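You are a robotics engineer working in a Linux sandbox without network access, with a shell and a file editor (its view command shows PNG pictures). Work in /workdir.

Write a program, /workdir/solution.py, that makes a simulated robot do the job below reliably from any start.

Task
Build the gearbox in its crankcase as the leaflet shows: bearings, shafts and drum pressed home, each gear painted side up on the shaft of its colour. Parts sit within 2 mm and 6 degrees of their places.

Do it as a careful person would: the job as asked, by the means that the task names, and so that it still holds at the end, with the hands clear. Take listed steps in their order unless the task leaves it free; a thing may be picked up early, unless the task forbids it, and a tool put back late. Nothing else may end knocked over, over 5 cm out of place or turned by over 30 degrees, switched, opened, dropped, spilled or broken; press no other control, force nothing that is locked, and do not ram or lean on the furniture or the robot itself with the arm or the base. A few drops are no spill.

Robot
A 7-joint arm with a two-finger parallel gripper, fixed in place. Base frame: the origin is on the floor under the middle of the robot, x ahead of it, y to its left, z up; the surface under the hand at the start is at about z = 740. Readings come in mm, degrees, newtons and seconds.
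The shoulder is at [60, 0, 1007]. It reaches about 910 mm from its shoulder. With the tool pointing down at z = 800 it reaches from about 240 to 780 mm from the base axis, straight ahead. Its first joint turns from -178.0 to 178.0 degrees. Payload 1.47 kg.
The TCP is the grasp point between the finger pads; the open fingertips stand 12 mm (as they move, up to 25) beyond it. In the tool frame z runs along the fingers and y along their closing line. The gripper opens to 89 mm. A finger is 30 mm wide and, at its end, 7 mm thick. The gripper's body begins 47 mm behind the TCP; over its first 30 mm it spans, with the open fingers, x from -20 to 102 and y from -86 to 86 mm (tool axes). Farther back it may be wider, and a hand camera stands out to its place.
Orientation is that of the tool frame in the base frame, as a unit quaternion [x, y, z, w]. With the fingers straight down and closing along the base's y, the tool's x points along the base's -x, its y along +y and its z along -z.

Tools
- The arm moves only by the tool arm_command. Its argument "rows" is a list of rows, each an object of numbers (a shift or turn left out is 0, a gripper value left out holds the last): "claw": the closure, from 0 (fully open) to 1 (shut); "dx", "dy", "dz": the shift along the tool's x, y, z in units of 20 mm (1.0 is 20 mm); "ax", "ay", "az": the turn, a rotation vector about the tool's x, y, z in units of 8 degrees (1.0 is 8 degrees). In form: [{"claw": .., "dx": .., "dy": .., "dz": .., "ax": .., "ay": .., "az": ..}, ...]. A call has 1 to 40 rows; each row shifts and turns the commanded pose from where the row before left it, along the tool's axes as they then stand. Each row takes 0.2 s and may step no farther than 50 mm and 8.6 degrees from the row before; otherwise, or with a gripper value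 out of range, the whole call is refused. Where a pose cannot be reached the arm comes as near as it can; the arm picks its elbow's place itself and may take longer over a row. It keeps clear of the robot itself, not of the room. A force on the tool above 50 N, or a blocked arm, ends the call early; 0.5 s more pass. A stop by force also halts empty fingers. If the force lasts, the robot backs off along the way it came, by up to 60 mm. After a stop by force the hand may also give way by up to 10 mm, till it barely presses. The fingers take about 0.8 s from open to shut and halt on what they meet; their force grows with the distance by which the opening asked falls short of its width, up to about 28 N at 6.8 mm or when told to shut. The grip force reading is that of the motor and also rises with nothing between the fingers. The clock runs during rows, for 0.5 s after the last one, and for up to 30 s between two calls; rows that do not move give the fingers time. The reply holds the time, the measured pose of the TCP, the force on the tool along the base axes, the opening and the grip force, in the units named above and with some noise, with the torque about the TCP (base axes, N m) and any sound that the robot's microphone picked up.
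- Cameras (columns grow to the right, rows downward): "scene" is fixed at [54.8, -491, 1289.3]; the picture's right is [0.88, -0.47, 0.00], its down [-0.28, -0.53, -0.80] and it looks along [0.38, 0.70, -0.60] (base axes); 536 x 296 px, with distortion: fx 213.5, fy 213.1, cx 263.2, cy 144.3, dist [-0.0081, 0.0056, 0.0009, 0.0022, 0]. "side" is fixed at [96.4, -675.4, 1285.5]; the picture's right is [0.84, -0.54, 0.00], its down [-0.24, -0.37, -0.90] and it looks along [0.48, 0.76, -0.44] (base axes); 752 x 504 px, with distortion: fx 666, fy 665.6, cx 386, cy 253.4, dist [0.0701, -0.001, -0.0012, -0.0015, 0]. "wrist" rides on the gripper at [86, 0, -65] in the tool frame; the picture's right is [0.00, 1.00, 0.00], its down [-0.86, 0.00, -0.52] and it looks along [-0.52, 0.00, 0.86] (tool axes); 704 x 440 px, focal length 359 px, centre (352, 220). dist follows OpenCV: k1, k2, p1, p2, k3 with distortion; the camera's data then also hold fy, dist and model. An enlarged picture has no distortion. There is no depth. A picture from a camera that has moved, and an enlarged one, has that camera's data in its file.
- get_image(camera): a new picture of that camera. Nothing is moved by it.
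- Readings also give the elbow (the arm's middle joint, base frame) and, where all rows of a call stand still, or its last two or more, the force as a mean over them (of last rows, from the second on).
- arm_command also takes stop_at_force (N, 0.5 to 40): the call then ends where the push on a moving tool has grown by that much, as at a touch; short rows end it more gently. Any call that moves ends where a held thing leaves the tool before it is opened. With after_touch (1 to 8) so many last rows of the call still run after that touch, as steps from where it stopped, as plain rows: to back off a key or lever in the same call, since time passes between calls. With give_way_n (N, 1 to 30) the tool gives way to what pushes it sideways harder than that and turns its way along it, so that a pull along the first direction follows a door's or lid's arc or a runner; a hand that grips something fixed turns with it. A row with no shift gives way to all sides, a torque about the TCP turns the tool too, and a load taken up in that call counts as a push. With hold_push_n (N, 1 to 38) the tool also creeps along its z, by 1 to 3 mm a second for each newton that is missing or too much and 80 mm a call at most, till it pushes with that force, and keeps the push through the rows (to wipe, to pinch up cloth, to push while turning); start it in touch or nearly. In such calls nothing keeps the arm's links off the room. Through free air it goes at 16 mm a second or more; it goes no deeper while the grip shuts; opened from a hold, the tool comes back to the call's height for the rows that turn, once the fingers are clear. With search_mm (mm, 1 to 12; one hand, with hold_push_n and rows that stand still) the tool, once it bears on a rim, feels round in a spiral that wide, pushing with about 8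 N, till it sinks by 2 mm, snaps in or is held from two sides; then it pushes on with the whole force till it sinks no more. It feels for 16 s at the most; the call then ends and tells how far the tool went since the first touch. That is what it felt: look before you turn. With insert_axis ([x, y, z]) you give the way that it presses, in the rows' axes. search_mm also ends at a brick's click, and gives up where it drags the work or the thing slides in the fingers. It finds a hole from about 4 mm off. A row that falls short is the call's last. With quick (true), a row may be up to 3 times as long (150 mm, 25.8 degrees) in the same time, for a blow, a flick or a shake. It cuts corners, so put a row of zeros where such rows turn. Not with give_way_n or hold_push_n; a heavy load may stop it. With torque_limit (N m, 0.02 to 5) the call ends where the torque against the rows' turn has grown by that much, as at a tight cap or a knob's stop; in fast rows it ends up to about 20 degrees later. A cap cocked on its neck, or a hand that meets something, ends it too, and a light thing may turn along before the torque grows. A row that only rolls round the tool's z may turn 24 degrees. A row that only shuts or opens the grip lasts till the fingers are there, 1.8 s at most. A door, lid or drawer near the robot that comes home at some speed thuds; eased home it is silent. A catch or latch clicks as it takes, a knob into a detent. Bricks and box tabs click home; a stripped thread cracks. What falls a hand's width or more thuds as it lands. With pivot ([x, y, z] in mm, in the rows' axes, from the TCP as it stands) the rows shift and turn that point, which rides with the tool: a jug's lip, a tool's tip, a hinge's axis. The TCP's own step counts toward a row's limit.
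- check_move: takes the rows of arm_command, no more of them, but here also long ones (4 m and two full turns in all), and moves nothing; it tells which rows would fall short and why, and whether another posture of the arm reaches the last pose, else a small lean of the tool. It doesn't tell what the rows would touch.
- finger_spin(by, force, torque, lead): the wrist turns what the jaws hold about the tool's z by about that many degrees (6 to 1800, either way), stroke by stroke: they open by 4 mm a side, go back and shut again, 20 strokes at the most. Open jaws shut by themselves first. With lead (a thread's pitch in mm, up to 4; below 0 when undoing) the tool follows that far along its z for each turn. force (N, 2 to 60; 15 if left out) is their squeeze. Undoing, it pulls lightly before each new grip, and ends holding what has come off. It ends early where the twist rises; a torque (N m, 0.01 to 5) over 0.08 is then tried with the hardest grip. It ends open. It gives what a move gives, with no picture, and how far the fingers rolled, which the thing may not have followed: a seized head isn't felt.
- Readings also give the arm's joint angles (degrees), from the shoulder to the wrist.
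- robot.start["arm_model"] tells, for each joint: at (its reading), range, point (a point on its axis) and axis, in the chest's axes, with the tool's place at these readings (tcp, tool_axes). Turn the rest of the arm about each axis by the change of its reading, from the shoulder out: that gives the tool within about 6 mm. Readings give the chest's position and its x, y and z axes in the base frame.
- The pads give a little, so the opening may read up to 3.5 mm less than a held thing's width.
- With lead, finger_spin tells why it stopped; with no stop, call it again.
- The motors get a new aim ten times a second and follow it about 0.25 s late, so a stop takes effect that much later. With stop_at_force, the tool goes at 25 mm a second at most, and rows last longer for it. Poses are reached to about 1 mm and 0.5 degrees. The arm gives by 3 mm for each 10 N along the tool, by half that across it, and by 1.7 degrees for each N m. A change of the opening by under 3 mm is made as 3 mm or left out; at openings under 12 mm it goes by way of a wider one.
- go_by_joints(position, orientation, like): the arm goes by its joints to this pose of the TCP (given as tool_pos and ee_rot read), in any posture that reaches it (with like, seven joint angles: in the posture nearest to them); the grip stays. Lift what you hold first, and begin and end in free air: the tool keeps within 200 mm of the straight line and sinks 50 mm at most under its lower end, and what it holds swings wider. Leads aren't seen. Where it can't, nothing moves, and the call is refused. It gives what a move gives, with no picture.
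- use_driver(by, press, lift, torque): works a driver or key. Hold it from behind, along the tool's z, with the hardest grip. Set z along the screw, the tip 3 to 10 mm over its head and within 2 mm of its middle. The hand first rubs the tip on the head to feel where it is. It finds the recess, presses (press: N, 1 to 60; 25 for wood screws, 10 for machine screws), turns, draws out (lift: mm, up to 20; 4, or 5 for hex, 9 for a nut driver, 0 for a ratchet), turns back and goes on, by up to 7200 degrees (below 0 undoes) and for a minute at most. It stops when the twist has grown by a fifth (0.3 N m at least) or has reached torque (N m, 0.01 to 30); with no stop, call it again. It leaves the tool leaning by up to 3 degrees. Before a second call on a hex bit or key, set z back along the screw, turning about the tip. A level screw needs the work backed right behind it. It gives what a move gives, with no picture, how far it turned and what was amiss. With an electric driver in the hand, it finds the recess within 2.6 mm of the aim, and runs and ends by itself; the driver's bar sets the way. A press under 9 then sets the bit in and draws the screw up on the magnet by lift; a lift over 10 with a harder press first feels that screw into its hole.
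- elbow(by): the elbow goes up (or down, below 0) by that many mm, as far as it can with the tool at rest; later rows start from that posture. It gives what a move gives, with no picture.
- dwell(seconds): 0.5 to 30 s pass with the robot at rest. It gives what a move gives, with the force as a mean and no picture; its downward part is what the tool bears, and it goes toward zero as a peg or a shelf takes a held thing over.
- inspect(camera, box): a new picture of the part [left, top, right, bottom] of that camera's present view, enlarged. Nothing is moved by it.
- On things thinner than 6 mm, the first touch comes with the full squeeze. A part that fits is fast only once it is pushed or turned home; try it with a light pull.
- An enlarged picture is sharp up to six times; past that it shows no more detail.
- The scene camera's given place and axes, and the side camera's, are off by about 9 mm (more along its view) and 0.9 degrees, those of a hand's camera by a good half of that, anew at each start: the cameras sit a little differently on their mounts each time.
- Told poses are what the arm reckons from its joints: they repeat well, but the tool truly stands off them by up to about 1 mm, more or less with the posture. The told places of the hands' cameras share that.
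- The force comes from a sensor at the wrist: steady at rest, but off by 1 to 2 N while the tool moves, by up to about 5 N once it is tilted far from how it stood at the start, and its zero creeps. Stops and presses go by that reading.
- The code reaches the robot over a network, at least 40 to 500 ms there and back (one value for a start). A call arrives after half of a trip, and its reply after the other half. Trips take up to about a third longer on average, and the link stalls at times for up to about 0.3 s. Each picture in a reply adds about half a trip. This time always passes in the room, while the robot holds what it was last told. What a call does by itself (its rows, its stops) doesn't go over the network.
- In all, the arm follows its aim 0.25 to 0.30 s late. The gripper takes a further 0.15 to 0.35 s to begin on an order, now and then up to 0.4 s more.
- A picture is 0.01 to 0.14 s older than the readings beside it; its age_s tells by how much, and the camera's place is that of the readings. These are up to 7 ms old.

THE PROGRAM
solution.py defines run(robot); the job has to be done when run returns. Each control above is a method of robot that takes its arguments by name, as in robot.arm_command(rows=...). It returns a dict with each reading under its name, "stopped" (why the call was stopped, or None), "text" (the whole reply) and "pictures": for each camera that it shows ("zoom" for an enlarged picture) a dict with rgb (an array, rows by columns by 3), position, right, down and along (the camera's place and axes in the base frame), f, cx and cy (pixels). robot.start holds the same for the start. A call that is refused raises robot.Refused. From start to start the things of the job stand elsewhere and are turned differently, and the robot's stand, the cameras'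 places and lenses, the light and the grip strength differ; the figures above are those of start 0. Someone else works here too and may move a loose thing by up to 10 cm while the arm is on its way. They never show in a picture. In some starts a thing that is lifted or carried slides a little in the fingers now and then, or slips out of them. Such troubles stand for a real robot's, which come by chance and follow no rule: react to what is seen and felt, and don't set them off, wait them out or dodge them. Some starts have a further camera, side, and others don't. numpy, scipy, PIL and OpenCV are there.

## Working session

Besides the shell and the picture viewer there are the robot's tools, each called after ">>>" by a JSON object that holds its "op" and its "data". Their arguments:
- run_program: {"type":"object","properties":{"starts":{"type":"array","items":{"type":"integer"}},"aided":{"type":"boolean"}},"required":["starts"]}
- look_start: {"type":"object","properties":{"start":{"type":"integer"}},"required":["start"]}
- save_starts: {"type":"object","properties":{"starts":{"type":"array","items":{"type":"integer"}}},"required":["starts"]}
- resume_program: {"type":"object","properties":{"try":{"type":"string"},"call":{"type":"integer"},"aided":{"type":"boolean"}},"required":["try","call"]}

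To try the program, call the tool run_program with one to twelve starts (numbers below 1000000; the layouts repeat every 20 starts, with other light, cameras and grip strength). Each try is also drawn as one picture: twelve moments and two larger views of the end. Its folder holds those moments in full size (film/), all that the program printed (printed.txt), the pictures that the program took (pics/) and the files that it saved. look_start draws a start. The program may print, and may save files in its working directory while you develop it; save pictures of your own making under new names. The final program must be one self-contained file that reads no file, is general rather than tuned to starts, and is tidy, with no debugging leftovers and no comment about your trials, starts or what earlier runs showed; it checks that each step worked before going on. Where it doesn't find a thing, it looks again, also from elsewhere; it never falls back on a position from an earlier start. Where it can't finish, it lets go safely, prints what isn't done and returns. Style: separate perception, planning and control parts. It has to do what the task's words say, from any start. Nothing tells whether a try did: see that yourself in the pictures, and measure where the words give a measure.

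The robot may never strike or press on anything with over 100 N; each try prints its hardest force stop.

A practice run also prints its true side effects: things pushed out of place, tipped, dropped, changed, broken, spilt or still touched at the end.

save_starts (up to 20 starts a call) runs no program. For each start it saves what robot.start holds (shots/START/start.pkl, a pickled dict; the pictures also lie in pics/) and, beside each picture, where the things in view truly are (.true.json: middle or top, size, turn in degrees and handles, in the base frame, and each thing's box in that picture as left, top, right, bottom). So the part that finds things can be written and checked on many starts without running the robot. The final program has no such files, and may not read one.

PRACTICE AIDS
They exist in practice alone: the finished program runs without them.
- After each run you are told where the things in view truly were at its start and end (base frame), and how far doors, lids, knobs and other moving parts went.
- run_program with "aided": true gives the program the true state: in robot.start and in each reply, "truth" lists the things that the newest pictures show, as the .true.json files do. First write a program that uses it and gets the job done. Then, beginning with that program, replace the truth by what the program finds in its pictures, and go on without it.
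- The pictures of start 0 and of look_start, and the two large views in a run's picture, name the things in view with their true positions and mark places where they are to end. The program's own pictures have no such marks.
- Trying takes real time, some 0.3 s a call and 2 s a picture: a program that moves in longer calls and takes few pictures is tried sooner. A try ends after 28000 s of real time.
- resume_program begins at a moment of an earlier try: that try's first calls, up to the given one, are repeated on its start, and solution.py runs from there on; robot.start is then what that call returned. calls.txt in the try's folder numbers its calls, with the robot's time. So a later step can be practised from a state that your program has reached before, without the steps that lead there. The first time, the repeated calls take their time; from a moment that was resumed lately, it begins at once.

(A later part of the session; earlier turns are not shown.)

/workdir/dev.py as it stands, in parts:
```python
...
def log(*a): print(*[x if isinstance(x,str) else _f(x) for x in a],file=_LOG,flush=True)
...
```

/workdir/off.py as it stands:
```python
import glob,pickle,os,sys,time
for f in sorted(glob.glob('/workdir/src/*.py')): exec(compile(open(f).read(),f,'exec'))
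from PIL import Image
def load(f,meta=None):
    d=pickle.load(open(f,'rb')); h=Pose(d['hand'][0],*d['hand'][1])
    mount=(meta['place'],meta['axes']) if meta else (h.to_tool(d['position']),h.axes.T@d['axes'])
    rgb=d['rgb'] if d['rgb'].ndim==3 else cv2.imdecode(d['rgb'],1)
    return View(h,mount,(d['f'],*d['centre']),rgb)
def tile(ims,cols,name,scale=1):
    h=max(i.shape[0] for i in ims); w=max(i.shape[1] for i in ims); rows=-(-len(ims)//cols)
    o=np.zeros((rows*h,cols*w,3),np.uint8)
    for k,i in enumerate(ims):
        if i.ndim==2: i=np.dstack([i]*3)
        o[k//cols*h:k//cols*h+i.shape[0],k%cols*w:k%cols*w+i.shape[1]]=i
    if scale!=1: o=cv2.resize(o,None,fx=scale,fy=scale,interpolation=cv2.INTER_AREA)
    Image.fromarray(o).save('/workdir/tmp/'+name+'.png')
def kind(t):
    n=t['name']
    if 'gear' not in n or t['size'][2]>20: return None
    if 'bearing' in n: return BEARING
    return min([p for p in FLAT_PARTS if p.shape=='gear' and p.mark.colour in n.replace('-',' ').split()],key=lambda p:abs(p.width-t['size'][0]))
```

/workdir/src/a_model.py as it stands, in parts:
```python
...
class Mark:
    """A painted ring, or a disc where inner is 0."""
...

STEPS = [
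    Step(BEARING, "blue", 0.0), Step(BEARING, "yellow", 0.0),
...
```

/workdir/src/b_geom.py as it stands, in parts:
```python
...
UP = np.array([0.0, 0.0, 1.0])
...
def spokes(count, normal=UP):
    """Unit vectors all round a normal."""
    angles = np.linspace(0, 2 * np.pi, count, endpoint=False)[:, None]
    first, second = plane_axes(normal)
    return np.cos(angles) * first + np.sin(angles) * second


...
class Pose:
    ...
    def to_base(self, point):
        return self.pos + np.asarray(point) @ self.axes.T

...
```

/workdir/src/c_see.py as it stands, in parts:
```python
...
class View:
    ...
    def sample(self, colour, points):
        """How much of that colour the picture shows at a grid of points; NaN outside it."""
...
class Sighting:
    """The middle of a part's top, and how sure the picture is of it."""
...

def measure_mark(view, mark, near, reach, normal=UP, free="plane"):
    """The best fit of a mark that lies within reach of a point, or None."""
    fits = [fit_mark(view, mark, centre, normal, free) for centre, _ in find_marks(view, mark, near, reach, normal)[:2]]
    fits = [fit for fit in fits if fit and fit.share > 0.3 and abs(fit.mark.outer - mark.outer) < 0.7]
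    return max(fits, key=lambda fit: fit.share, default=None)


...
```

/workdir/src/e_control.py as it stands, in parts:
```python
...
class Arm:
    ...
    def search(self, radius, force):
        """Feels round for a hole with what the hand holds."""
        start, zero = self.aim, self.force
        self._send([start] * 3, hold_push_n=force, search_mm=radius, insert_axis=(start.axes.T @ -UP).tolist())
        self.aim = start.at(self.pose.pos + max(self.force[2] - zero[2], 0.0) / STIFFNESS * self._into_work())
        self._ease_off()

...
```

```bash
cd /workdir && cp solution.py old/sol_011.py
./sum.sh runs/011_start*; L=runs/011_start49/log.txt; sed -n '/carry_out  countershaft/,$p' $L | grep -v 'view \|#[0-9]* \(ins\|get\)$' | cut -c1-150 | tail -n +10 | head -40; grep -h 'held thing left' runs/011*/log.txt | cut -c1-130
```

```text
== runs/011_start46
   yellow28>yellow p0.0 d(1.1 0.1 0.0 0)
   yellow24>yellow p0.0 d(0.5 0.1 2.2 0)
   steps 14 searches 0
== runs/011_start47
   steps 14 searches 5
== runs/011_start48
   blue26>blue !Setback('a move ended early: stopped in row 3: the held thing left the tool; the commanded pose is now the mea TAKE_STOCK p0.0 d(-0.5 0.0 0.0 0)
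   red20>red p0.0 thud@0.4 !Setback('a move ended early: stopped in row 9: the held thing left the tool; the commanded pose is now the mea TAKE_STOCK p0.0 d(-0.3 -0.0 0.0 0)
   steps 14 searches 0
== runs/011_start49
   bearing>blue MISS p0.0 !Setback('a move ended early: stopped in row 4: the held thing left the tool; the commanded pose is now the mea p0.0 d(0.1 0.1 0.0 0) snap@24.2
   bearing>yellow TAKE_STOCK !Setback('the bearing left the fingers') TAKE_STOCK p0.0 d(0.1 0.1 0.0 0) snap@27.8
   countershaft>yellow p-2.0 d(-0.0 0.2 0.0 0) search[-0.4,-0.1,-1.9]heard snap@0.4 NOSNAP NOSNAP !Unfinished('the countershaft is not seen to be home')
   steps 4 searches 1
== runs/011_start50
   blue26>blue MISS p0.0 d(0.0 -0.1 0.0 0)
   steps 14 searches 4
== runs/011_start51
   blue26>blue MISS TAKE_STOCK p0.0 d(0.2 0.2 0.0 0) search[-0.4,-0.2,-9.1]
   steps 14 searches 3
  #153 300 arm  n4 P[739.1,-190.3,836.4][138.1,-1.8,-0.1] F [-0.1,-0.2,0.2] w 12.80  mean force: [-0.03, -0.14, 0.31]
  #154 302 arm stop_a=15 n6 P[739.2,-190.4,850.4][138.1,-1.8,-0.1] F [-0.4,-0.2,-0.9] w 12.80 
  #155 303 arm  n3 P[739.1,-190.3,881.0][138.1,-1.8,-0.1] F [-0.2,-0.3,-1.3] w 12.80 
< take True H([0.56,-0.0,5.62] p-2.0 r0.0)
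> fit_shaft  countershaft>yellow 89.99
> hover_over  countershaft>yellow 89.99 16.00
  #156 308 arm  n18 P[634.8,37.7,896.4][89.8,-2.1,-0.0] F [0.0,-0.1,-1.1] w 12.80  mean force: [-0.02, -0.15, -1.29]
> check_hold 
< measure_mark Fit([634.63,37.34,890.75] M0.00/5.31 1.00)
< check_hold None H([0.52,0.17,5.62] p-2.0 r0.0)
  #158 310 arm  n5 P[634.9,37.7,892.3][89.8,-2.1,-0.0] F [-0.3,-0.3,-1.3] w 12.80  mean force: [-0.22, -0.2, -1.34]
  #159 313 arm stop_a=6 n18 P[635.1,37.9,883.8][89.8,-2.1,-0.0] F [0.0,-0.1,-1.2] w 12.80 stopped in row 13: the force on the tool changed by as much 
  #160 328 arm hold_p=10 search=6 n3 P[635.3,37.7,876.6][89.6,-1.8,0.2] F [-0.9,-0.3,0.4] w 12.80 stopped in row 3: it sank and bears again, or is hel
  #161 329 arm  n4 P[635.4,37.7,876.6][89.5,-1.7,0.2] F [-2.6,-0.1,-1.0] w 12.80  mean force: [-2.67, -0.06, -0.99]
  #162 331 arm  n4 P[635.3,37.7,876.6][89.5,-1.7,0.1] F [-0.6,-0.5,4.1] w 12.80 
  #163 332 arm  n4 P[635.2,37.7,876.6][89.6,-1.7,-0.1] F [-0.3,-0.7,8.0] w 12.80 
  #164 334 arm  n4 P[635.1,37.7,876.6][89.7,-1.7,-0.2] F [-0.9,-0.1,13.2] w 12.80 
  #165 335 arm  n4 P[635.0,37.7,876.5][89.7,-1.7,-0.6] F [-2.3,-0.6,18.7] w 12.80 
  #166 337 arm  n4 P[635.0,37.7,876.5][89.7,-1.7,-0.7] F [-3.9,-1.0,24.2] w 12.80 
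  #167 338 arm  n4 P[634.8,37.7,876.5][89.7,-1.6,-1.1] F [-1.9,-0.4,28.5] w 12.80 
  #168 340 arm  n4 P[634.8,37.6,876.4][89.7,-1.6,-1.5] F [-0.1,-0.9,33.0] w 13.20 
  #169 342 arm  n4 P[634.8,37.5,876.4][89.7,-1.6,-1.5] F [-3.2,-0.2,39.2] w 13.20 
  #170 343 arm  n4 P[634.7,37.6,876.4][89.7,-1.6,-1.6] F [-2.8,-0.4,41.4] w 13.20 
  #171 345 arm  n4 P[634.7,37.6,876.4][89.7,-1.5,-1.7] F [-2.2,-0.7,43.7] w 13.20 
  #172 346 arm  n4 P[635.5,37.6,876.3][89.7,-1.6,0.2] F [-2.4,0.1,-3.7] w 12.80  mean force: [-1.18, 0.01, -2.5]
< press False
  #173 348 arm  n4 P[635.9,37.8,878.0][89.7,-1.6,0.2] F [-0.1,-0.3,0.2] w 23.10  mean force: [-0.63, -0.2, -0.47]
  #174 350 arm  n6 P[636.2,37.7,913.3][89.7,-1.6,0.2] F [-0.2,-0.1,0.4] w 23.10  mean force: [-0.29, -0.23, 0.45]
  #175 352 arm  n3 P[636.1,37.7,913.3][89.7,-1.6,0.2] F [-0.3,-0.3,0.3] w 23.10  mean force: [-0.21, -0.22, 0.34]
  #176 353 arm  n5 P[635.3,37.6,911.2][89.5,-2.1,0.3] F [0.1,-0.4,0.3] w 23.10  mean force: [-0.03, -0.33, 0.21]
> press_on_top  countershaft>yellow
  #177 355 arm  n7 P[635.2,37.4,910.3][90.0,-0.4,-0.1] F [0.0,-0.4,0.1] w 0.00  mean force: [-0.04, -0.4, 0.22]
  #178 359 arm stop_a=4 n16 P[635.8,37.6,895.9][90.0,-0.4,-0.1] F [0.0,-0.1,1.8] w 0.00 
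  #179 361 arm  n4 P[635.6,37.5,895.8][90.0,-0.1,-0.4] F [2.0,0.5,6.6] w 0.00 
  #180 362 arm  n4 P[635.5,37.5,895.8][90.0,-0.2,-0.6] F [1.1,0.1,11.9] w 0.00 
  #181 364 arm  n4 P[635.3,37.5,895.8][90.0,-0.2,-1.0] F [2.2,-0.4,16.8] w 0.00 
  #182 366 arm  n4 P[635.0,37.5,895.9][90.0,-0.2,-1.3] F [1.6,0.4,22.0] w 0.00 
  #183 367 arm  n4 P[634.9,37.5,895.9][90.0,-0.1,-1.5] F [1.4,0.2,25.5] w 0.00 
  #184 369 arm  n4 P[634.8,37.5,895.8][90.0,-0.2,-1.7] F [0.2,-0.4,30.8] w 0.00 
  #185 370 arm  n4 P[634.6,37.5,895.8][90.0,-0.2,-2.2] F [1.4,-0.6,35.1] w 0.00 
  #232 533 arm  n3 P[677.0,-144.5,811.5][29.9,0.1,-0.0] F [0.4,-0.4,0.7] w 23.20 stopped in row 3: the held thing left the tool; t
< take RAISED Setback('a move ended early: stopped in row 3: the held thing left the tool; the commanded pose is now the measured 
< fetch RAISED Setback('a move ended early: stopped in row 3: the held thing left the tool; the commanded pose is now the measured
  #292 670 arm  n20 P[608.9,-169.2,904.8][90.1,-0.0,0.0] F [0.0,-0.9,0.4] w 0.00 stopped in row 9: the held thing left the tool; t
< hover_over RAISED Setback('a move ended early: stopped in row 9: the held thing left the tool; the commanded pose is now the mea
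< fit_gear RAISED Setback('a move ended early: stopped in row 9: the held thing left the tool; the commanded pose is now the measu
  #44 89 arm  n18 P[667.1,-177.7,844.4][43.3,-0.2,-0.3] F [0.2,-0.4,0.3] w 0.00 stopped in row 4: the held thing left the tool; th
< hover_over RAISED Setback('a move ended early: stopped in row 4: the held thing left the tool; the commanded pose is now the mea
< fit_bearing RAISED Setback('a move ended early: stopped in row 4: the held thing left the tool; the commanded pose is now the me
  #89 173 arm stop_a=15 n6 P[689.4,-216.2,783.0][6.1,-0.0,-0.1] F [0.0,-0.2,0.2] w 0.00 stopped in row 6: the held thing left the 
```

```bash
cd /workdir
python3 - <<'E'
exec(open('/workdir/off.py').read())
ims=[]
for tag in ('check_hold','see_home'):
  for s in (46,47,48,50,51):
    ims.append(load(sorted(glob.glob('runs/011_start%d/v*_%s.pkl'%(s,tag)))[-1]).rgb[:,132:572])
tile([cv2.resize(i,(300,300),interpolation=cv2.INTER_AREA) for i in ims],5,'a')
E
```

```text
(no output)
```

View /workdir/tmp/a.png

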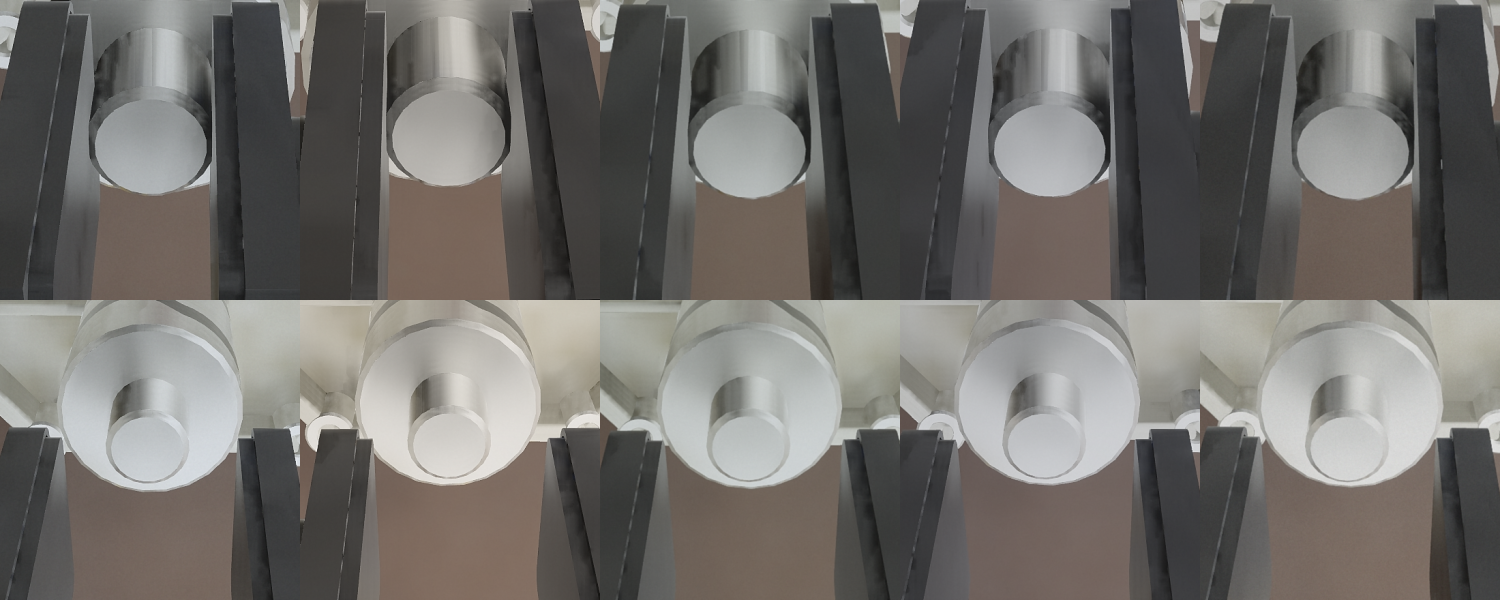

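```bash
cd /workdir && python3 - <<'E'
p='/workdir/src/c_see.py'; s=open(p).read()
s=s.replace('''def measure_mark(''','''def rim_score(view, centre, radius, normal=UP):
    """The share of a circle along which the picture has an edge that follows it."""
    rays = spokes(60, normal)[:, None]
    across = view.sample("grey", centre + rays * (radius + np.linspace(-0.6, 0.6, 7))[:, None])
    rise = np.abs(np.nan_to_num(across[:, 2:] - across[:, :-2])).max(1)
    along = np.abs(np.nan_to_num(across - np.roll(across, 1, 0))).mean(1) * 0.4 / (radius * math.pi / 30)
    return float(np.mean(np.clip((rise - 1.5 * along - 2.0) / 6, 0, 1)))


def sight_drum(view, near, reach):
    """The drum has no paint: it is told by the rims of its stub and of its body."""
    def score(top):
        return (rim_score(view, top, DRUM.mark.outer) + rim_score(view, top - (DRUM_STUB + 0.5) * UP, DRUM.girth / 2 - 0.4)) / 2

    top = near
    for step in (reach / 4, reach / 12):
        top = max((top + step * np.array([x, y, 0]) for x, y in itertools.product(range(-4, 5), repeat=2)), key=score)
    return Sighting(DRUM, top, score(top))


def measure_mark(''')
open(p,'w').write(s)
p='/workdir/src/a_model.py'; s=open(p).read()
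s=s.replace('''34.0, 13.0)
''','''34.0, 13.0)
DRUM_STUB = 15.0
''')
open(p,'w').write(s)
E
python3 - <<'E'
exec(open('/workdir/off.py').read())
import re
for d in sorted(glob.glob('runs/008_start*')):
    m=pickle.load(open(d+'/meta.pkl','rb')); v=load(glob.glob(d+'/v*_drum.pkl')[0]); c=np.array([740,-295,m['floor']-45+80]); f=measure_mark(v,DRUM.mark,c,3); s=sight_drum(v,c,3)
    print('rack',f and ((f.centre-c).round(1),round(f.mark.outer,2),round(f.share,2)),(s.top-c).round(1),round(s.score,2),'off',round(sight_drum(v,c+[8,0,0],3).score,2),round(sight_drum(v,c-[0,0,10],3).score,2))
for s_ in (46,47,48,50,51):
    d='runs/011_start%d'%s_; F=sorted(glob.glob(d+'/v*_check_hold.pkl'))[-1]; v=load(F); top,p=pickle.load(open(F,'rb'))['hold']; c=v.hand.to_base(top)
    f=measure_mark(v,DRUM.mark,c,9); g=measure_mark(v,Mark('grey',0,6.2),c,9,free='place'); print('hand',f and ((f.centre-c).round(1),round(f.mark.outer,2),round(f.share,2)),g and (g.centre-c).round(1),end=' ')
    o=eval(re.search(r'< measure_case F\((\S+)',open(d+'/log.txt').read())[1]); c=np.array(o)+[40.7,84,75.8]; v=load(sorted(glob.glob(d+'/v*_see_home.pkl'))[-1]); f=measure_mark(v,DRUM.mark,c,3); s=sight_drum(v,c,3)
    print('home',f and ((f.centre-c).round(1),round(f.mark.outer,2),round(f.share,2)),(s.top-c).round(1),round(s.score,2))
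E
```

```text
rack None [0.2 0.  0. ] 0.92 off 0.19 0.4
rack None [0.2 1.5 0. ] 0.88 off 0.19 0.44
rack None [ 0.8 -1.   0. ] 0.92 off 0.19 0.46
rack (array([0.3, 0.2, 0. ]), np.float64(5.99), 0.58) [0.8 0.  0. ] 0.89 off 0.18 0.47
rack (array([-0.7,  0.5,  0. ]), np.float64(6.01), 0.53) [-0.2  0.8  0. ] 0.92 off 0.16 0.4
rack (array([ 0.4, -0.5,  0. ]), np.float64(6.06), 0.53) [ 1.  -0.5  0. ] 0.9 off 0.21 0.43
rack (array([-0. , -0.4,  0. ]), np.float64(5.97), 0.58) [ 0.5 -0.2  0. ] 0.9 off 0.19 0.43
rack None [ 1.  -0.2  0. ] 0.91 off 0.24 0.4
rack None [1.  0.2 0. ] 0.91 off 0.24 0.39
rack None [0.  0.8 0. ] 0.91 off 0.12 0.43
rack (array([-0.1, -0.2,  0. ]), np.float64(6.01), 0.56) [0.5 0.  0. ] 0.91 off 0.18 0.41
rack None [1.  0.2 0. ] 0.91 off 0.24 0.45
hand (array([-0.1, -0.3,  0. ]), np.float64(5.99), 0.89) [-0.   2.  -3.5] home None [ 0.2 -0.8  0. ] 0.94
hand (array([ 0.1, -1.3,  0. ]), np.float64(6.02), 0.86) [ 1.  -6.4  6.9] home None [-0.2 -0.2  0. ] 0.94
hand (array([0. , 0.4, 0. ]), np.float64(6.0), 0.89) [ 0.   2.6 -3. ] home None [ 0.2 -0.8  0. ] 0.93
hand (array([0.1, 0.2, 0. ]), np.float64(5.99), 0.92) [ 0.2  2.6 -3.2] home None [ 0.5 -0.8  0. ] 0.93
hand (array([-0.2,  0.5,  0. ]), np.float64(6.0), 0.88) [-0.1  2.9 -3.2] home None [ 0.5 -0.2  0. ] 0.92
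```

```bash
cd /workdir && wc -l src/*.py dev.py && cat src/a_model.py src/b_geom.py
```

```text
  100 src/a_model.py
  104 src/b_geom.py
  281 src/c_see.py
  264 src/d_plan.py
  450 src/e_control.py
   65 dev.py
 1264 total
"""Builds the gearbox in its crankcase, in the order of the leaflet.

The file has five parts: the model of the gearbox, geometry, perception (what the
wrist camera shows), planning (grasps and paths that stay clear) and control.
Lengths are in mm, angles in degrees and forces in newtons, in the base frame
unless said otherwise.
"""
import itertools
import math
from dataclasses import dataclass, replace

import cv2
import numpy as np
from scipy.optimize import least_squares
from scipy.spatial.transform import Rotation


# ======================================================================================
# Model: the parts, the crankcase and the leaflet's steps
# ======================================================================================

@dataclass(frozen=True)
class Mark:
    """A painted ring, or a disc where inner is 0."""
    colour: str
    inner: float
    outer: float


@dataclass(frozen=True)
class Part:
    """A round part that stands upright and has its mark on top."""
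    name: str
    shape: str          # "bearing", "gear" or "shaft"
    mark: Mark
    height: float
    width: float        # where the fingers take it
    girth: float        # at its widest
    neck: float         # how far below its top the fingertips go
    teeth: int = 0


@dataclass(frozen=True)
class Step:
    """A part, its seat, and the height of its underside over the case's floor."""
    part: Part
    seat: str
    rise: float


GEAR_MODULE = 1.5
GEAR_FACE = 9.0
HUBS = {"yellow": Mark("yellow", 9.22, 11.65), "blue": Mark("blue", 7.7, 10.22), "red": Mark("red", 6.72, 9.22)}


def gear(colour, teeth):
    width = GEAR_MODULE * teeth
    return Part(f"{colour} gear with {teeth} teeth", "gear", HUBS[colour], 12.0, width, width, 10.0, teeth)


BEARING = Part("bearing", "bearing", Mark("red", 9.01, 12.87), 10.0, 32.0, 32.0, 6.0)
MAINSHAFT = Part("mainshaft", "shaft", Mark("blue", 0, 4.68), 97.3, 12.0, 19.0, 28.0)
COUNTERSHAFT = Part("countershaft", "shaft", Mark("yellow", 0, 5.35), 85.5, 13.0, 20.0, 20.0)
SPINDLE = Part("kick-start spindle", "shaft", Mark("red", 0, 4.8), 67.7, 12.0, 20.0, 25.0)
DRUM = Part("shift drum", "shaft", Mark("grey", 0, 6.0), 75.5, 14.0, 34.0, 13.0)
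DRUM_STUB = 15.0

STEPS = [
    Step(BEARING, "blue", 0.0), Step(BEARING, "yellow", 0.0),
    Step(MAINSHAFT, "blue", 0.3), Step(COUNTERSHAFT, "yellow", 0.3),
    Step(gear("yellow", 37), "yellow", 12.0), Step(gear("yellow", 32), "yellow", 24.0),
    Step(gear("yellow", 28), "yellow", 36.0), Step(gear("yellow", 24), "yellow", 48.0),
    Step(gear("blue", 18), "blue", 24.0), Step(gear("blue", 22), "blue", 36.0), Step(gear("blue", 26), "blue", 48.0),
    Step(SPINDLE, "red", 0.3), Step(gear("red", 20), "red", 12.0),
    Step(DRUM, "drum", 0.3),
]
FLAT_PARTS = list(dict.fromkeys(step.part for step in STEPS if step.part.shape != "shaft"))

TABLE_HEIGHT = 740.0

# The case, in a frame on its floor at the yellow dot, with y along the row of dots.
CASE_FLOOR = 45.0
CASE_WALL = 12.0
CASE_OUTLINE = [(-31, -46), (-31, 86), (1, 123), (74, 123), (99, 95), (99, -38), (70, -88), (-3, -86)]
CASE_DOTS = {"red": -42.7, "yellow": 0.0, "blue": 37.4}
DOT_RADIUS = 4.85
SEATS = {"red": (32.7, -42.5), "yellow": (32.7, 0.2), "blue": (32.7, 37.6), "drum": (40.7, 84.0)}
SEAT_RIM = 6.5

# The rack, in a frame on the table under the countershaft, with y along the row of shafts.
RACK_FOOT = 4.5
RACK_HEIGHT = 14.5
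RACK_OUTLINE = [(-24, -132), (-24, 78), (24, 78), (24, -132)]
RACK_SLOTS = {MAINSHAFT: 50.0, COUNTERSHAFT: 0.0, SPINDLE: -50.0, DRUM: -105.0}

LEAFLET_WIDTH = 420.0
LEAFLET_HEIGHT = 265.0
LEAFLET_LEAN = 0.5


# ======================================================================================
# Geometry
# ======================================================================================

UP = np.array([0.0, 0.0, 1.0])
SHOULDER = np.array([60.0, 0.0, 1007.0])
FINGERS_DOWN = np.diag([-1.0, 1.0, -1.0])
FULL_OPENING = 89.0


def tip_reach(opening):
    """How far the fingertips stand beyond the TCP."""
    return float(np.interp(opening, [18, 27, 36, 44, 53, 71, 89], [25.3, 25.1, 24.6, 23.7, 22.6, 18.5, 12.3]))


def turn(rotation_vector):
    return Rotation.from_rotvec(rotation_vector, degrees=True).as_matrix()


def at_height(point, z):
    return np.array([point[0], point[1], z], float)


def apart(first, second):
    """The level distance between two points."""
    return math.hypot(first[0] - second[0], first[1] - second[1])


def azimuth(point):
    return math.degrees(math.atan2(point[1] - SHOULDER[1], point[0] - SHOULDER[0]))


def heading(degrees):
    return np.array([math.cos(math.radians(degrees)), math.sin(math.radians(degrees)), 0.0])


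def plane_axes(normal):
    first = np.cross([0.0, 1.0, 0.0] if abs(normal[1]) < 0.9 else [1.0, 0.0, 0.0], normal)
    first /= np.linalg.norm(first)
    return first, np.cross(normal, first)


def spokes(count, normal=UP):
    """Unit vectors all round a normal."""
    angles = np.linspace(0, 2 * np.pi, count, endpoint=False)[:, None]
    first, second = plane_axes(normal)
    return np.cos(angles) * first + np.sin(angles) * second


@dataclass
class Frame:
    """Where a thing stands on the table, and how it is turned."""
    origin: np.ndarray
    yaw: float

    def point(self, x, y, z=0.0):
        return self.origin + x * heading(self.yaw) + y * heading(self.yaw + 90) + z * UP


class Pose:
    """A pose of the TCP. The yaw counts whole turns; a pitch leans the fingertips away from the camera."""

    def __init__(self, pos, yaw, pitch=0.0, roll=0.0):
        self.pos = np.array(pos, float)
        self.angles = np.array([yaw, pitch, roll], float)
        self.yaw, self.pitch, self.roll = self.angles
        self.axes = Rotation.from_euler("ZYX", [yaw, -pitch, roll], degrees=True).as_matrix() @ FINGERS_DOWN

    @classmethod
    def from_axes(cls, pos, axes, near_yaw):
        yaw, pitch, roll = Rotation.from_matrix(axes @ FINGERS_DOWN).as_euler("ZYX", degrees=True)
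        return cls(pos, near_yaw + (yaw - near_yaw + 180) % 360 - 180, -pitch, roll)

    @classmethod
    def putting(cls, tool_point, base_point, yaw, pitch=0.0, roll=0.0):
        """The pose that puts a point of the tool frame on a point of the base frame."""
        pose = cls(np.zeros(3), yaw, pitch, roll)
        return pose.at(base_point - pose.to_base(tool_point))

    def at(self, pos):
        return Pose(pos, *self.angles)

    def shifted(self, shift):
        return self.at(self.pos + shift)

    def raised(self, height):
        return self.shifted(height * UP)

    def towards(self, other, share):
        return Pose(self.pos + share * (other.pos - self.pos), *(self.angles + share * (other.angles - self.angles)))

    def steps_to(self, other, length, angle):
        """Evenly spaced poses up to the other one, at most so far and so many degrees apart."""
        count = math.ceil(max(np.linalg.norm(other.pos - self.pos) / length,
                              np.abs(other.angles - self.angles).sum() / angle, 1e-6))
        return [self.towards(other, (k + 1) / count) for k in range(count)]

    def to_base(self, point):
        return self.pos + np.asarray(point) @ self.axes.T

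    def to_tool(self, point):
        return (np.asarray(point) - self.pos) @ self.axes
```

```bash
cd /workdir && cat src/c_see.py
```

```text
# ======================================================================================
# Perception
# ======================================================================================

CHANNELS = {"red": (1, -2, 1), "yellow": (0, 1, -1), "blue": (-1, 0, 1), "grey": (0.3, 0.4, 0.3)}


class View:
    """A picture with the pose of its camera and of the hand that took it."""

    def __init__(self, hand, mount, lens, rgb=None):
        self.hand, self.lens, self.rgb = hand, lens, rgb
        self.position, self.axes = hand.to_base(mount[0]), hand.axes @ mount[1]
        self.f, self.centre = lens[0], np.array(lens[1:])
        self._channels = {}

    def remounted(self, mount):
        return View(self.hand, mount, self.lens, self.rgb)

    def project(self, points):
        local = (np.asarray(points, float) - self.position) @ self.axes
        return self.centre + self.f * local[..., :2] / np.maximum(local[..., 2:], 1e-3)

    def depth(self, point):
        return float((point - self.position) @ self.axes[:, 2])

    def rays(self, pixels):
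        flat = (np.asarray(pixels, float) - self.centre) / self.f
        return np.concatenate([flat, np.ones(flat.shape[:-1] + (1,))], -1) @ self.axes.T

    def on_plane(self, pixels, origin, normal=UP):
        rays = self.rays(pixels)
        return self.position + rays * (((origin - self.position) @ normal) / (rays @ normal))[..., None]

    def middle(self, z):
        """The point at that height which the picture is centred on."""
        return self.on_plane(np.array(self.rgb.shape[1::-1]) / 2, z * UP)

    def sample(self, colour, points):
        """How much of that colour the picture shows at a grid of points; NaN outside it."""
        if colour not in self._channels:
            plane = self.rgb.astype(np.float32) @ np.float32(CHANNELS[colour])
            self._channels[colour] = cv2.GaussianBlur(plane, (0, 0), 0.8)
        pixels = np.clip(self.project(points) - 0.5, -9, 9999).astype(np.float32)
        return cv2.remap(self._channels[colour], pixels[..., 0], pixels[..., 1], cv2.INTER_LINEAR, borderValue=math.nan)


class HandCamera:
    """The wrist camera, and how it sits on the hand."""
    NOMINAL = (np.array([86.4, 0.0, -65.1]), turn([0, -31.15, 0]) @ turn([0, 0, 90]))

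    def __init__(self, robot, arm):
        first = robot.start["pictures"]["wrist"]
        self.robot, self.arm, self.mount = robot, arm, self.NOMINAL
        self.lens = (first["f"], first["cx"], first["cy"])
        self.size = np.array(first["rgb"].shape[1::-1])
        self._gaps = []

    def _view(self, picture):
        """The hand's pose is read off the camera's told place, less its steady gap to the told TCP."""
        axes = np.stack([picture[key] for key in ("right", "down", "along")], 1)
        axes = Rotation.from_matrix(axes).as_matrix() @ self.NOMINAL[1].T
        pos = picture["position"] - axes @ self.NOMINAL[0]
        self._gaps.append(pos - self.arm.pose.pos)
        hand = Pose.from_axes(pos - np.median(self._gaps, 0), axes, self.arm.pose.yaw)
        return View(hand, self.mount, (picture["f"], picture["cx"], picture["cy"]), picture["rgb"])

    def wide(self):
        return self._view(self.robot.get_image(camera="wrist")["pictures"]["wrist"])

    def zoom(self, point, radius):
        """An enlarged picture that takes in so much round a point."""
        view = View(self.arm.pose, self.mount, self.lens)
        share = np.clip(2 * radius * view.f / max(view.depth(point), 1.0) / self.size[1], 1 / 6, 0.98)
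        half = share * self.size / 2
        middle = np.clip(view.project(point), half, self.size - half)
        box = [int(round(edge)) for edge in (*(middle - half), *(middle + half))]
        return self._view(self.robot.inspect(camera="wrist", box=box)["pictures"]["zoom"])

    def calibrate(self, sightings, guesses, z):
        """Fits the mount to (view, name, pixel) sightings of points at height z. Gives the points and the misfit."""
        names = list(guesses)

        def mount(x):
            return self.NOMINAL[0] + x[:3], turn(x[3:6]) @ self.NOMINAL[1]

        def misses(x):
            points, errors = x[6:].reshape(-1, 3), []
            for view, name, pixel in sightings:
                trial, point = view.remounted(mount(x)), points[names.index(name)]
                errors.extend((trial.project(point) - pixel) * trial.depth(point) / trial.f)
            return np.r_[errors, points[:, 2] - z, x[:3] * 0.01, x[3:6] * 0.1]

        fit = least_squares(misses, np.r_[np.zeros(6), np.ravel(list(guesses.values()))], loss="soft_l1", f_scale=0.3)
        self.mount = mount(fit.x)
        return dict(zip(names, fit.x[6:].reshape(-1, 3))), float(np.sqrt(np.mean(fit.fun[:-6] ** 2)))


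@dataclass
class Sighting:
    """The middle of a part's top, and how sure the picture is of it."""
    part: Part
    top: np.ndarray
    score: float = 1.0


@dataclass
class Fit:
    """A mark fitted to its edges; share is how much of them the picture bears out."""
    centre: np.ndarray
    normal: np.ndarray
    mark: Mark
    share: float


def find_marks(view, mark, centre, reach, normal=UP, least=20.0):
    """Where the view shows a mark on a plane near centre, as (place, contrast), the clearest first."""
    step = float(np.clip(reach / 100, 0.4, 1.0))
    span = np.arange(-int((reach + mark.outer + 3) / step), int((reach + mark.outer + 3) / step) + 1) * step
    first, second = plane_axes(normal)
    grid = centre + span[:, None, None] * first + span[None, :, None] * second
    plane = view.sample(mark.colour, grid)
    size = int((mark.outer + 3) / step)
    radius = np.hypot(*np.mgrid[-size:size + 1, -size:size + 1]) * step
    low, high = (mark.inner - 4, mark.inner - 0.5) if mark.inner else (mark.outer + 0.7, mark.outer + 3)
    paint, bare = (radius >= mark.inner) & (radius <= mark.outer), (radius > low) & (radius < high)
    contrast = cv2.filter2D(np.nan_to_num(plane), -1, paint / paint.sum() - bare / bare.sum())
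    contrast[cv2.dilate(np.isnan(plane).astype(np.uint8), (paint | bare).astype(np.uint8)) > 0] = 0
    contrast, grid = contrast[size:-size, size:-size], grid[size:-size, size:-size]
    peaks = (contrast > least) & (contrast == cv2.dilate(contrast, np.ones((size | 1, size | 1))))
    return sorted(zip(grid[peaks], contrast[peaks]), key=lambda peak: -peak[1])[:40]


def fit_mark(view, mark, centre, normal=UP, free="plane"):
    """Fits a mark's circles to its edges, or gives None.

    free is "plane" (it slides in its plane, and its radii are measured), "place" (its size
    tells its distance) or "pose" (it may be tilted as well).
    """
    radii, signs = (np.array([mark.outer, mark.inner]), (-1, 1)) if mark.inner else (np.array([mark.outer]), (-1,))
    count = 72
    for window in (1.2, 0.8, 0.5):
        first, second = plane_axes(normal)
        offsets, edges = np.arange(-window, window + 0.01, 0.05), []
        for radius, sign in zip(radii, signs):
            points = centre + spokes(count, normal)[:, None] * (radius + offsets)[None, :, None]
            slope = np.nan_to_num(sign * np.gradient(view.sample(mark.colour, points), 0.05, axis=1))
            slope = cv2.GaussianBlur(slope, (9, 1), 2.0)
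            best, strength = slope.argmax(1), slope.max(1)
            good = (best > 0) & (best < len(offsets) - 1) & (strength > max(20.0, 0.3 * np.percentile(strength, 80)))
            edges.append(view.project(points[np.arange(count), best][good]))
        if sum(map(len, edges)) < count / 3:
            return None

        def unpack(x):
            if free == "plane":
                return centre + x[0] * first + x[1] * second, normal, radii + x[2:2 + len(radii)]
            tilted = normal + (x[3] * first + x[4] * second if free == "pose" else 0)
            return centre + x[:3], tilted / np.linalg.norm(tilted), radii

        def misses(x):
            middle, facing, sizes = unpack(x)
            return np.concatenate([np.linalg.norm(view.on_plane(edge, middle, facing) - middle, axis=1) - size
                                   for edge, size in zip(edges, sizes)] + [0.02 * x])

        fit = least_squares(misses, np.zeros(5), loss="cauchy", f_scale=0.1)
        centre, normal, radii = unpack(fit.x)
    share = np.sum(np.abs(fit.fun[:-5]) < 0.2) / (count * len(radii))
    return Fit(centre, normal, Mark(mark.colour, radii[1] if mark.inner else 0, radii[0]), float(share))


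def rim_score(view, centre, radius, normal=UP):
    """The share of a circle along which the picture has an edge that follows it."""
    rays = spokes(60, normal)[:, None]
    across = view.sample("grey", centre + rays * (radius + np.linspace(-0.6, 0.6, 7))[:, None])
    rise = np.abs(np.nan_to_num(across[:, 2:] - across[:, :-2])).max(1)
    along = np.abs(np.nan_to_num(across - np.roll(across, 1, 0))).mean(1) * 0.4 / (radius * math.pi / 30)
    return float(np.mean(np.clip((rise - 1.5 * along - 2.0) / 6, 0, 1)))


def sight_drum(view, near, reach):
    """The drum has no paint: it is told by the rims of its stub and of its body."""
    def score(top):
        return (rim_score(view, top, DRUM.mark.outer) + rim_score(view, top - (DRUM_STUB + 0.5) * UP, DRUM.girth / 2 - 0.4)) / 2

    top = near
    for step in (reach / 4, reach / 12):
        top = max((top + step * np.array([x, y, 0]) for x, y in itertools.product(range(-4, 5), repeat=2)), key=score)
    return Sighting(DRUM, top, score(top))


def measure_mark(view, mark, near, reach, normal=UP, free="plane"):
    """The best fit of a mark that lies within reach of a point, or None."""
    fits = [fit_mark(view, mark, centre, normal, free) for centre, _ in find_marks(view, mark, near, reach, normal)[:2]]
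    fits = [fit for fit in fits if fit and fit.share > 0.3 and abs(fit.mark.outer - mark.outer) < 0.7]
    return max(fits, key=lambda fit: fit.share, default=None)


def sight_gear(view, part, near):
    """Centres a gear on its teeth. The score is the share of the shading round its rim that has their beat."""
    top = near
    for step in (1.0, 0.3):
        tops = top + step * np.array([(x, y, 0) for x, y in itertools.product(range(-4, 5), repeat=2)])
        rim = tops[:, None] + (GEAR_FACE - part.height) * UP + (part.width / 2 + 0.2) * spokes(6 * part.teeth)
        shading = view.sample("grey", rim)
        power = np.abs(np.fft.rfft(np.nan_to_num(shading - np.roll(shading, 2, 1)))) ** 2
        scores = power[:, part.teeth] / (power.sum(1) + 6 * (6 * part.teeth) ** 2)
        top = tops[scores.argmax()]
    return Sighting(part, top, float(scores.max()))


def sight_bearing(view, part, top):
    """The score is the share of the circle on which a red seal lies between two bare rings."""
    inner, seal, outer = np.nan_to_num(view.sample("red", top + np.array([7.4, 10.8, 14.4])[:, None, None] * spokes(48)))
    return Sighting(part, top, float(np.mean(seal - np.maximum(inner, outer) > max(0.4 * np.median(seal - inner), 12.0))) ** 3)


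def find_flat_parts(view, centre, reach):
    """The gears and bearings that lie near a point of a level surface, painted side up."""
    found = []
    for mark in dict.fromkeys(part.mark for part in FLAT_PARTS):
        parts = [part for part in FLAT_PARTS if part.mark == mark]
        for top, contrast in find_marks(view, mark, centre + parts[0].height * UP, reach, least=7.0):
            for part in parts:
                seen = (sight_gear if part.shape == "gear" else sight_bearing)(view, part, top)
                found.append(replace(seen, score=seen.score + min(contrast, 40.0) / 200))
    return distinct([seen for seen in found if seen.score > 0.52])


def distinct(sightings):
    """One sighting for each place: the surest."""
    kept = []
    for seen in sorted(sightings, key=lambda seen: -seen.score):
        if all(apart(seen.top, other.top) > 15 for other in kept):
            kept.append(seen)
    return kept


def find_row(views, row, tolerance):
    """Finds three (mark, height, y) that stand in a row; gives the frame whose y axis is that row, or None."""
    seen = [[peak for view in views for peak in find_marks(view, mark, view.middle(z), 300)] for mark, z, _ in row]
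    (first, middle, last), best, frame = (y for _, _, y in row), 0.0, None
    for (start, one), (end, two) in itertools.product(seen[0], seen[2]):
        if abs(apart(start, end) - (last - first)) > tolerance:
            continue
        between = start + (end - start) * (middle - first) / (last - first)
        for point, three in seen[1]:
            if apart(point, between) < tolerance and min(one, two, three) > best:
                best = min(one, two, three)
                yaw = math.degrees(math.atan2(start[0] - end[0], end[1] - start[1]))
                frame = Frame((point + between) / 2 - middle * heading(yaw + 90), yaw)
    return frame


def find_case(views, floor):
    row = [(Mark(colour, 0, DOT_RADIUS), floor, y) for colour, y in CASE_DOTS.items()]
    return next(filter(None, (find_row([view], row, 4.5) for view in views)), None)


def find_rack(views, table):
    row = [(part.mark, table + RACK_FOOT + part.height, RACK_SLOTS[part]) for part in (SPINDLE, COUNTERSHAFT, MAINSHAFT)]
    frame = find_row(views, row, 3.5)
    return frame and Frame(at_height(frame.origin, table), frame.yaw)


def find_leaflet(views, table):
    """The frame in the middle of the leaflet's foot: the long edge where the table gives way to white."""
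    step, best, frame = 3.0, 15.0, None
    depth, side = np.arange(600, 1050, step), np.arange(-700, 700, step)
    for yaw in np.arange(-40, 41, 1.0):
        grid = table * UP + depth[:, None, None] * heading(yaw) + side[None, :, None] * heading(yaw + 90)
        greys = np.array([view.sample("grey", grid) for view in views])
        rises = np.minimum(greys[:, 3:] - greys[:, :-3], 40.0)
        rise = np.nansum(rises, 0) / np.maximum(np.sum(~np.isnan(rises), 0), 1)
        edge = cv2.blur(rise * (np.abs(grid[1:-2, :, 1]) < 450), (int(LEAFLET_WIDTH / step), 1))
        if edge.max() > best:
            row, column = np.unravel_index(edge.argmax(), edge.shape)
            best, frame = edge.max(), Frame(grid[row + 1, column], float(yaw))
    return frame
```

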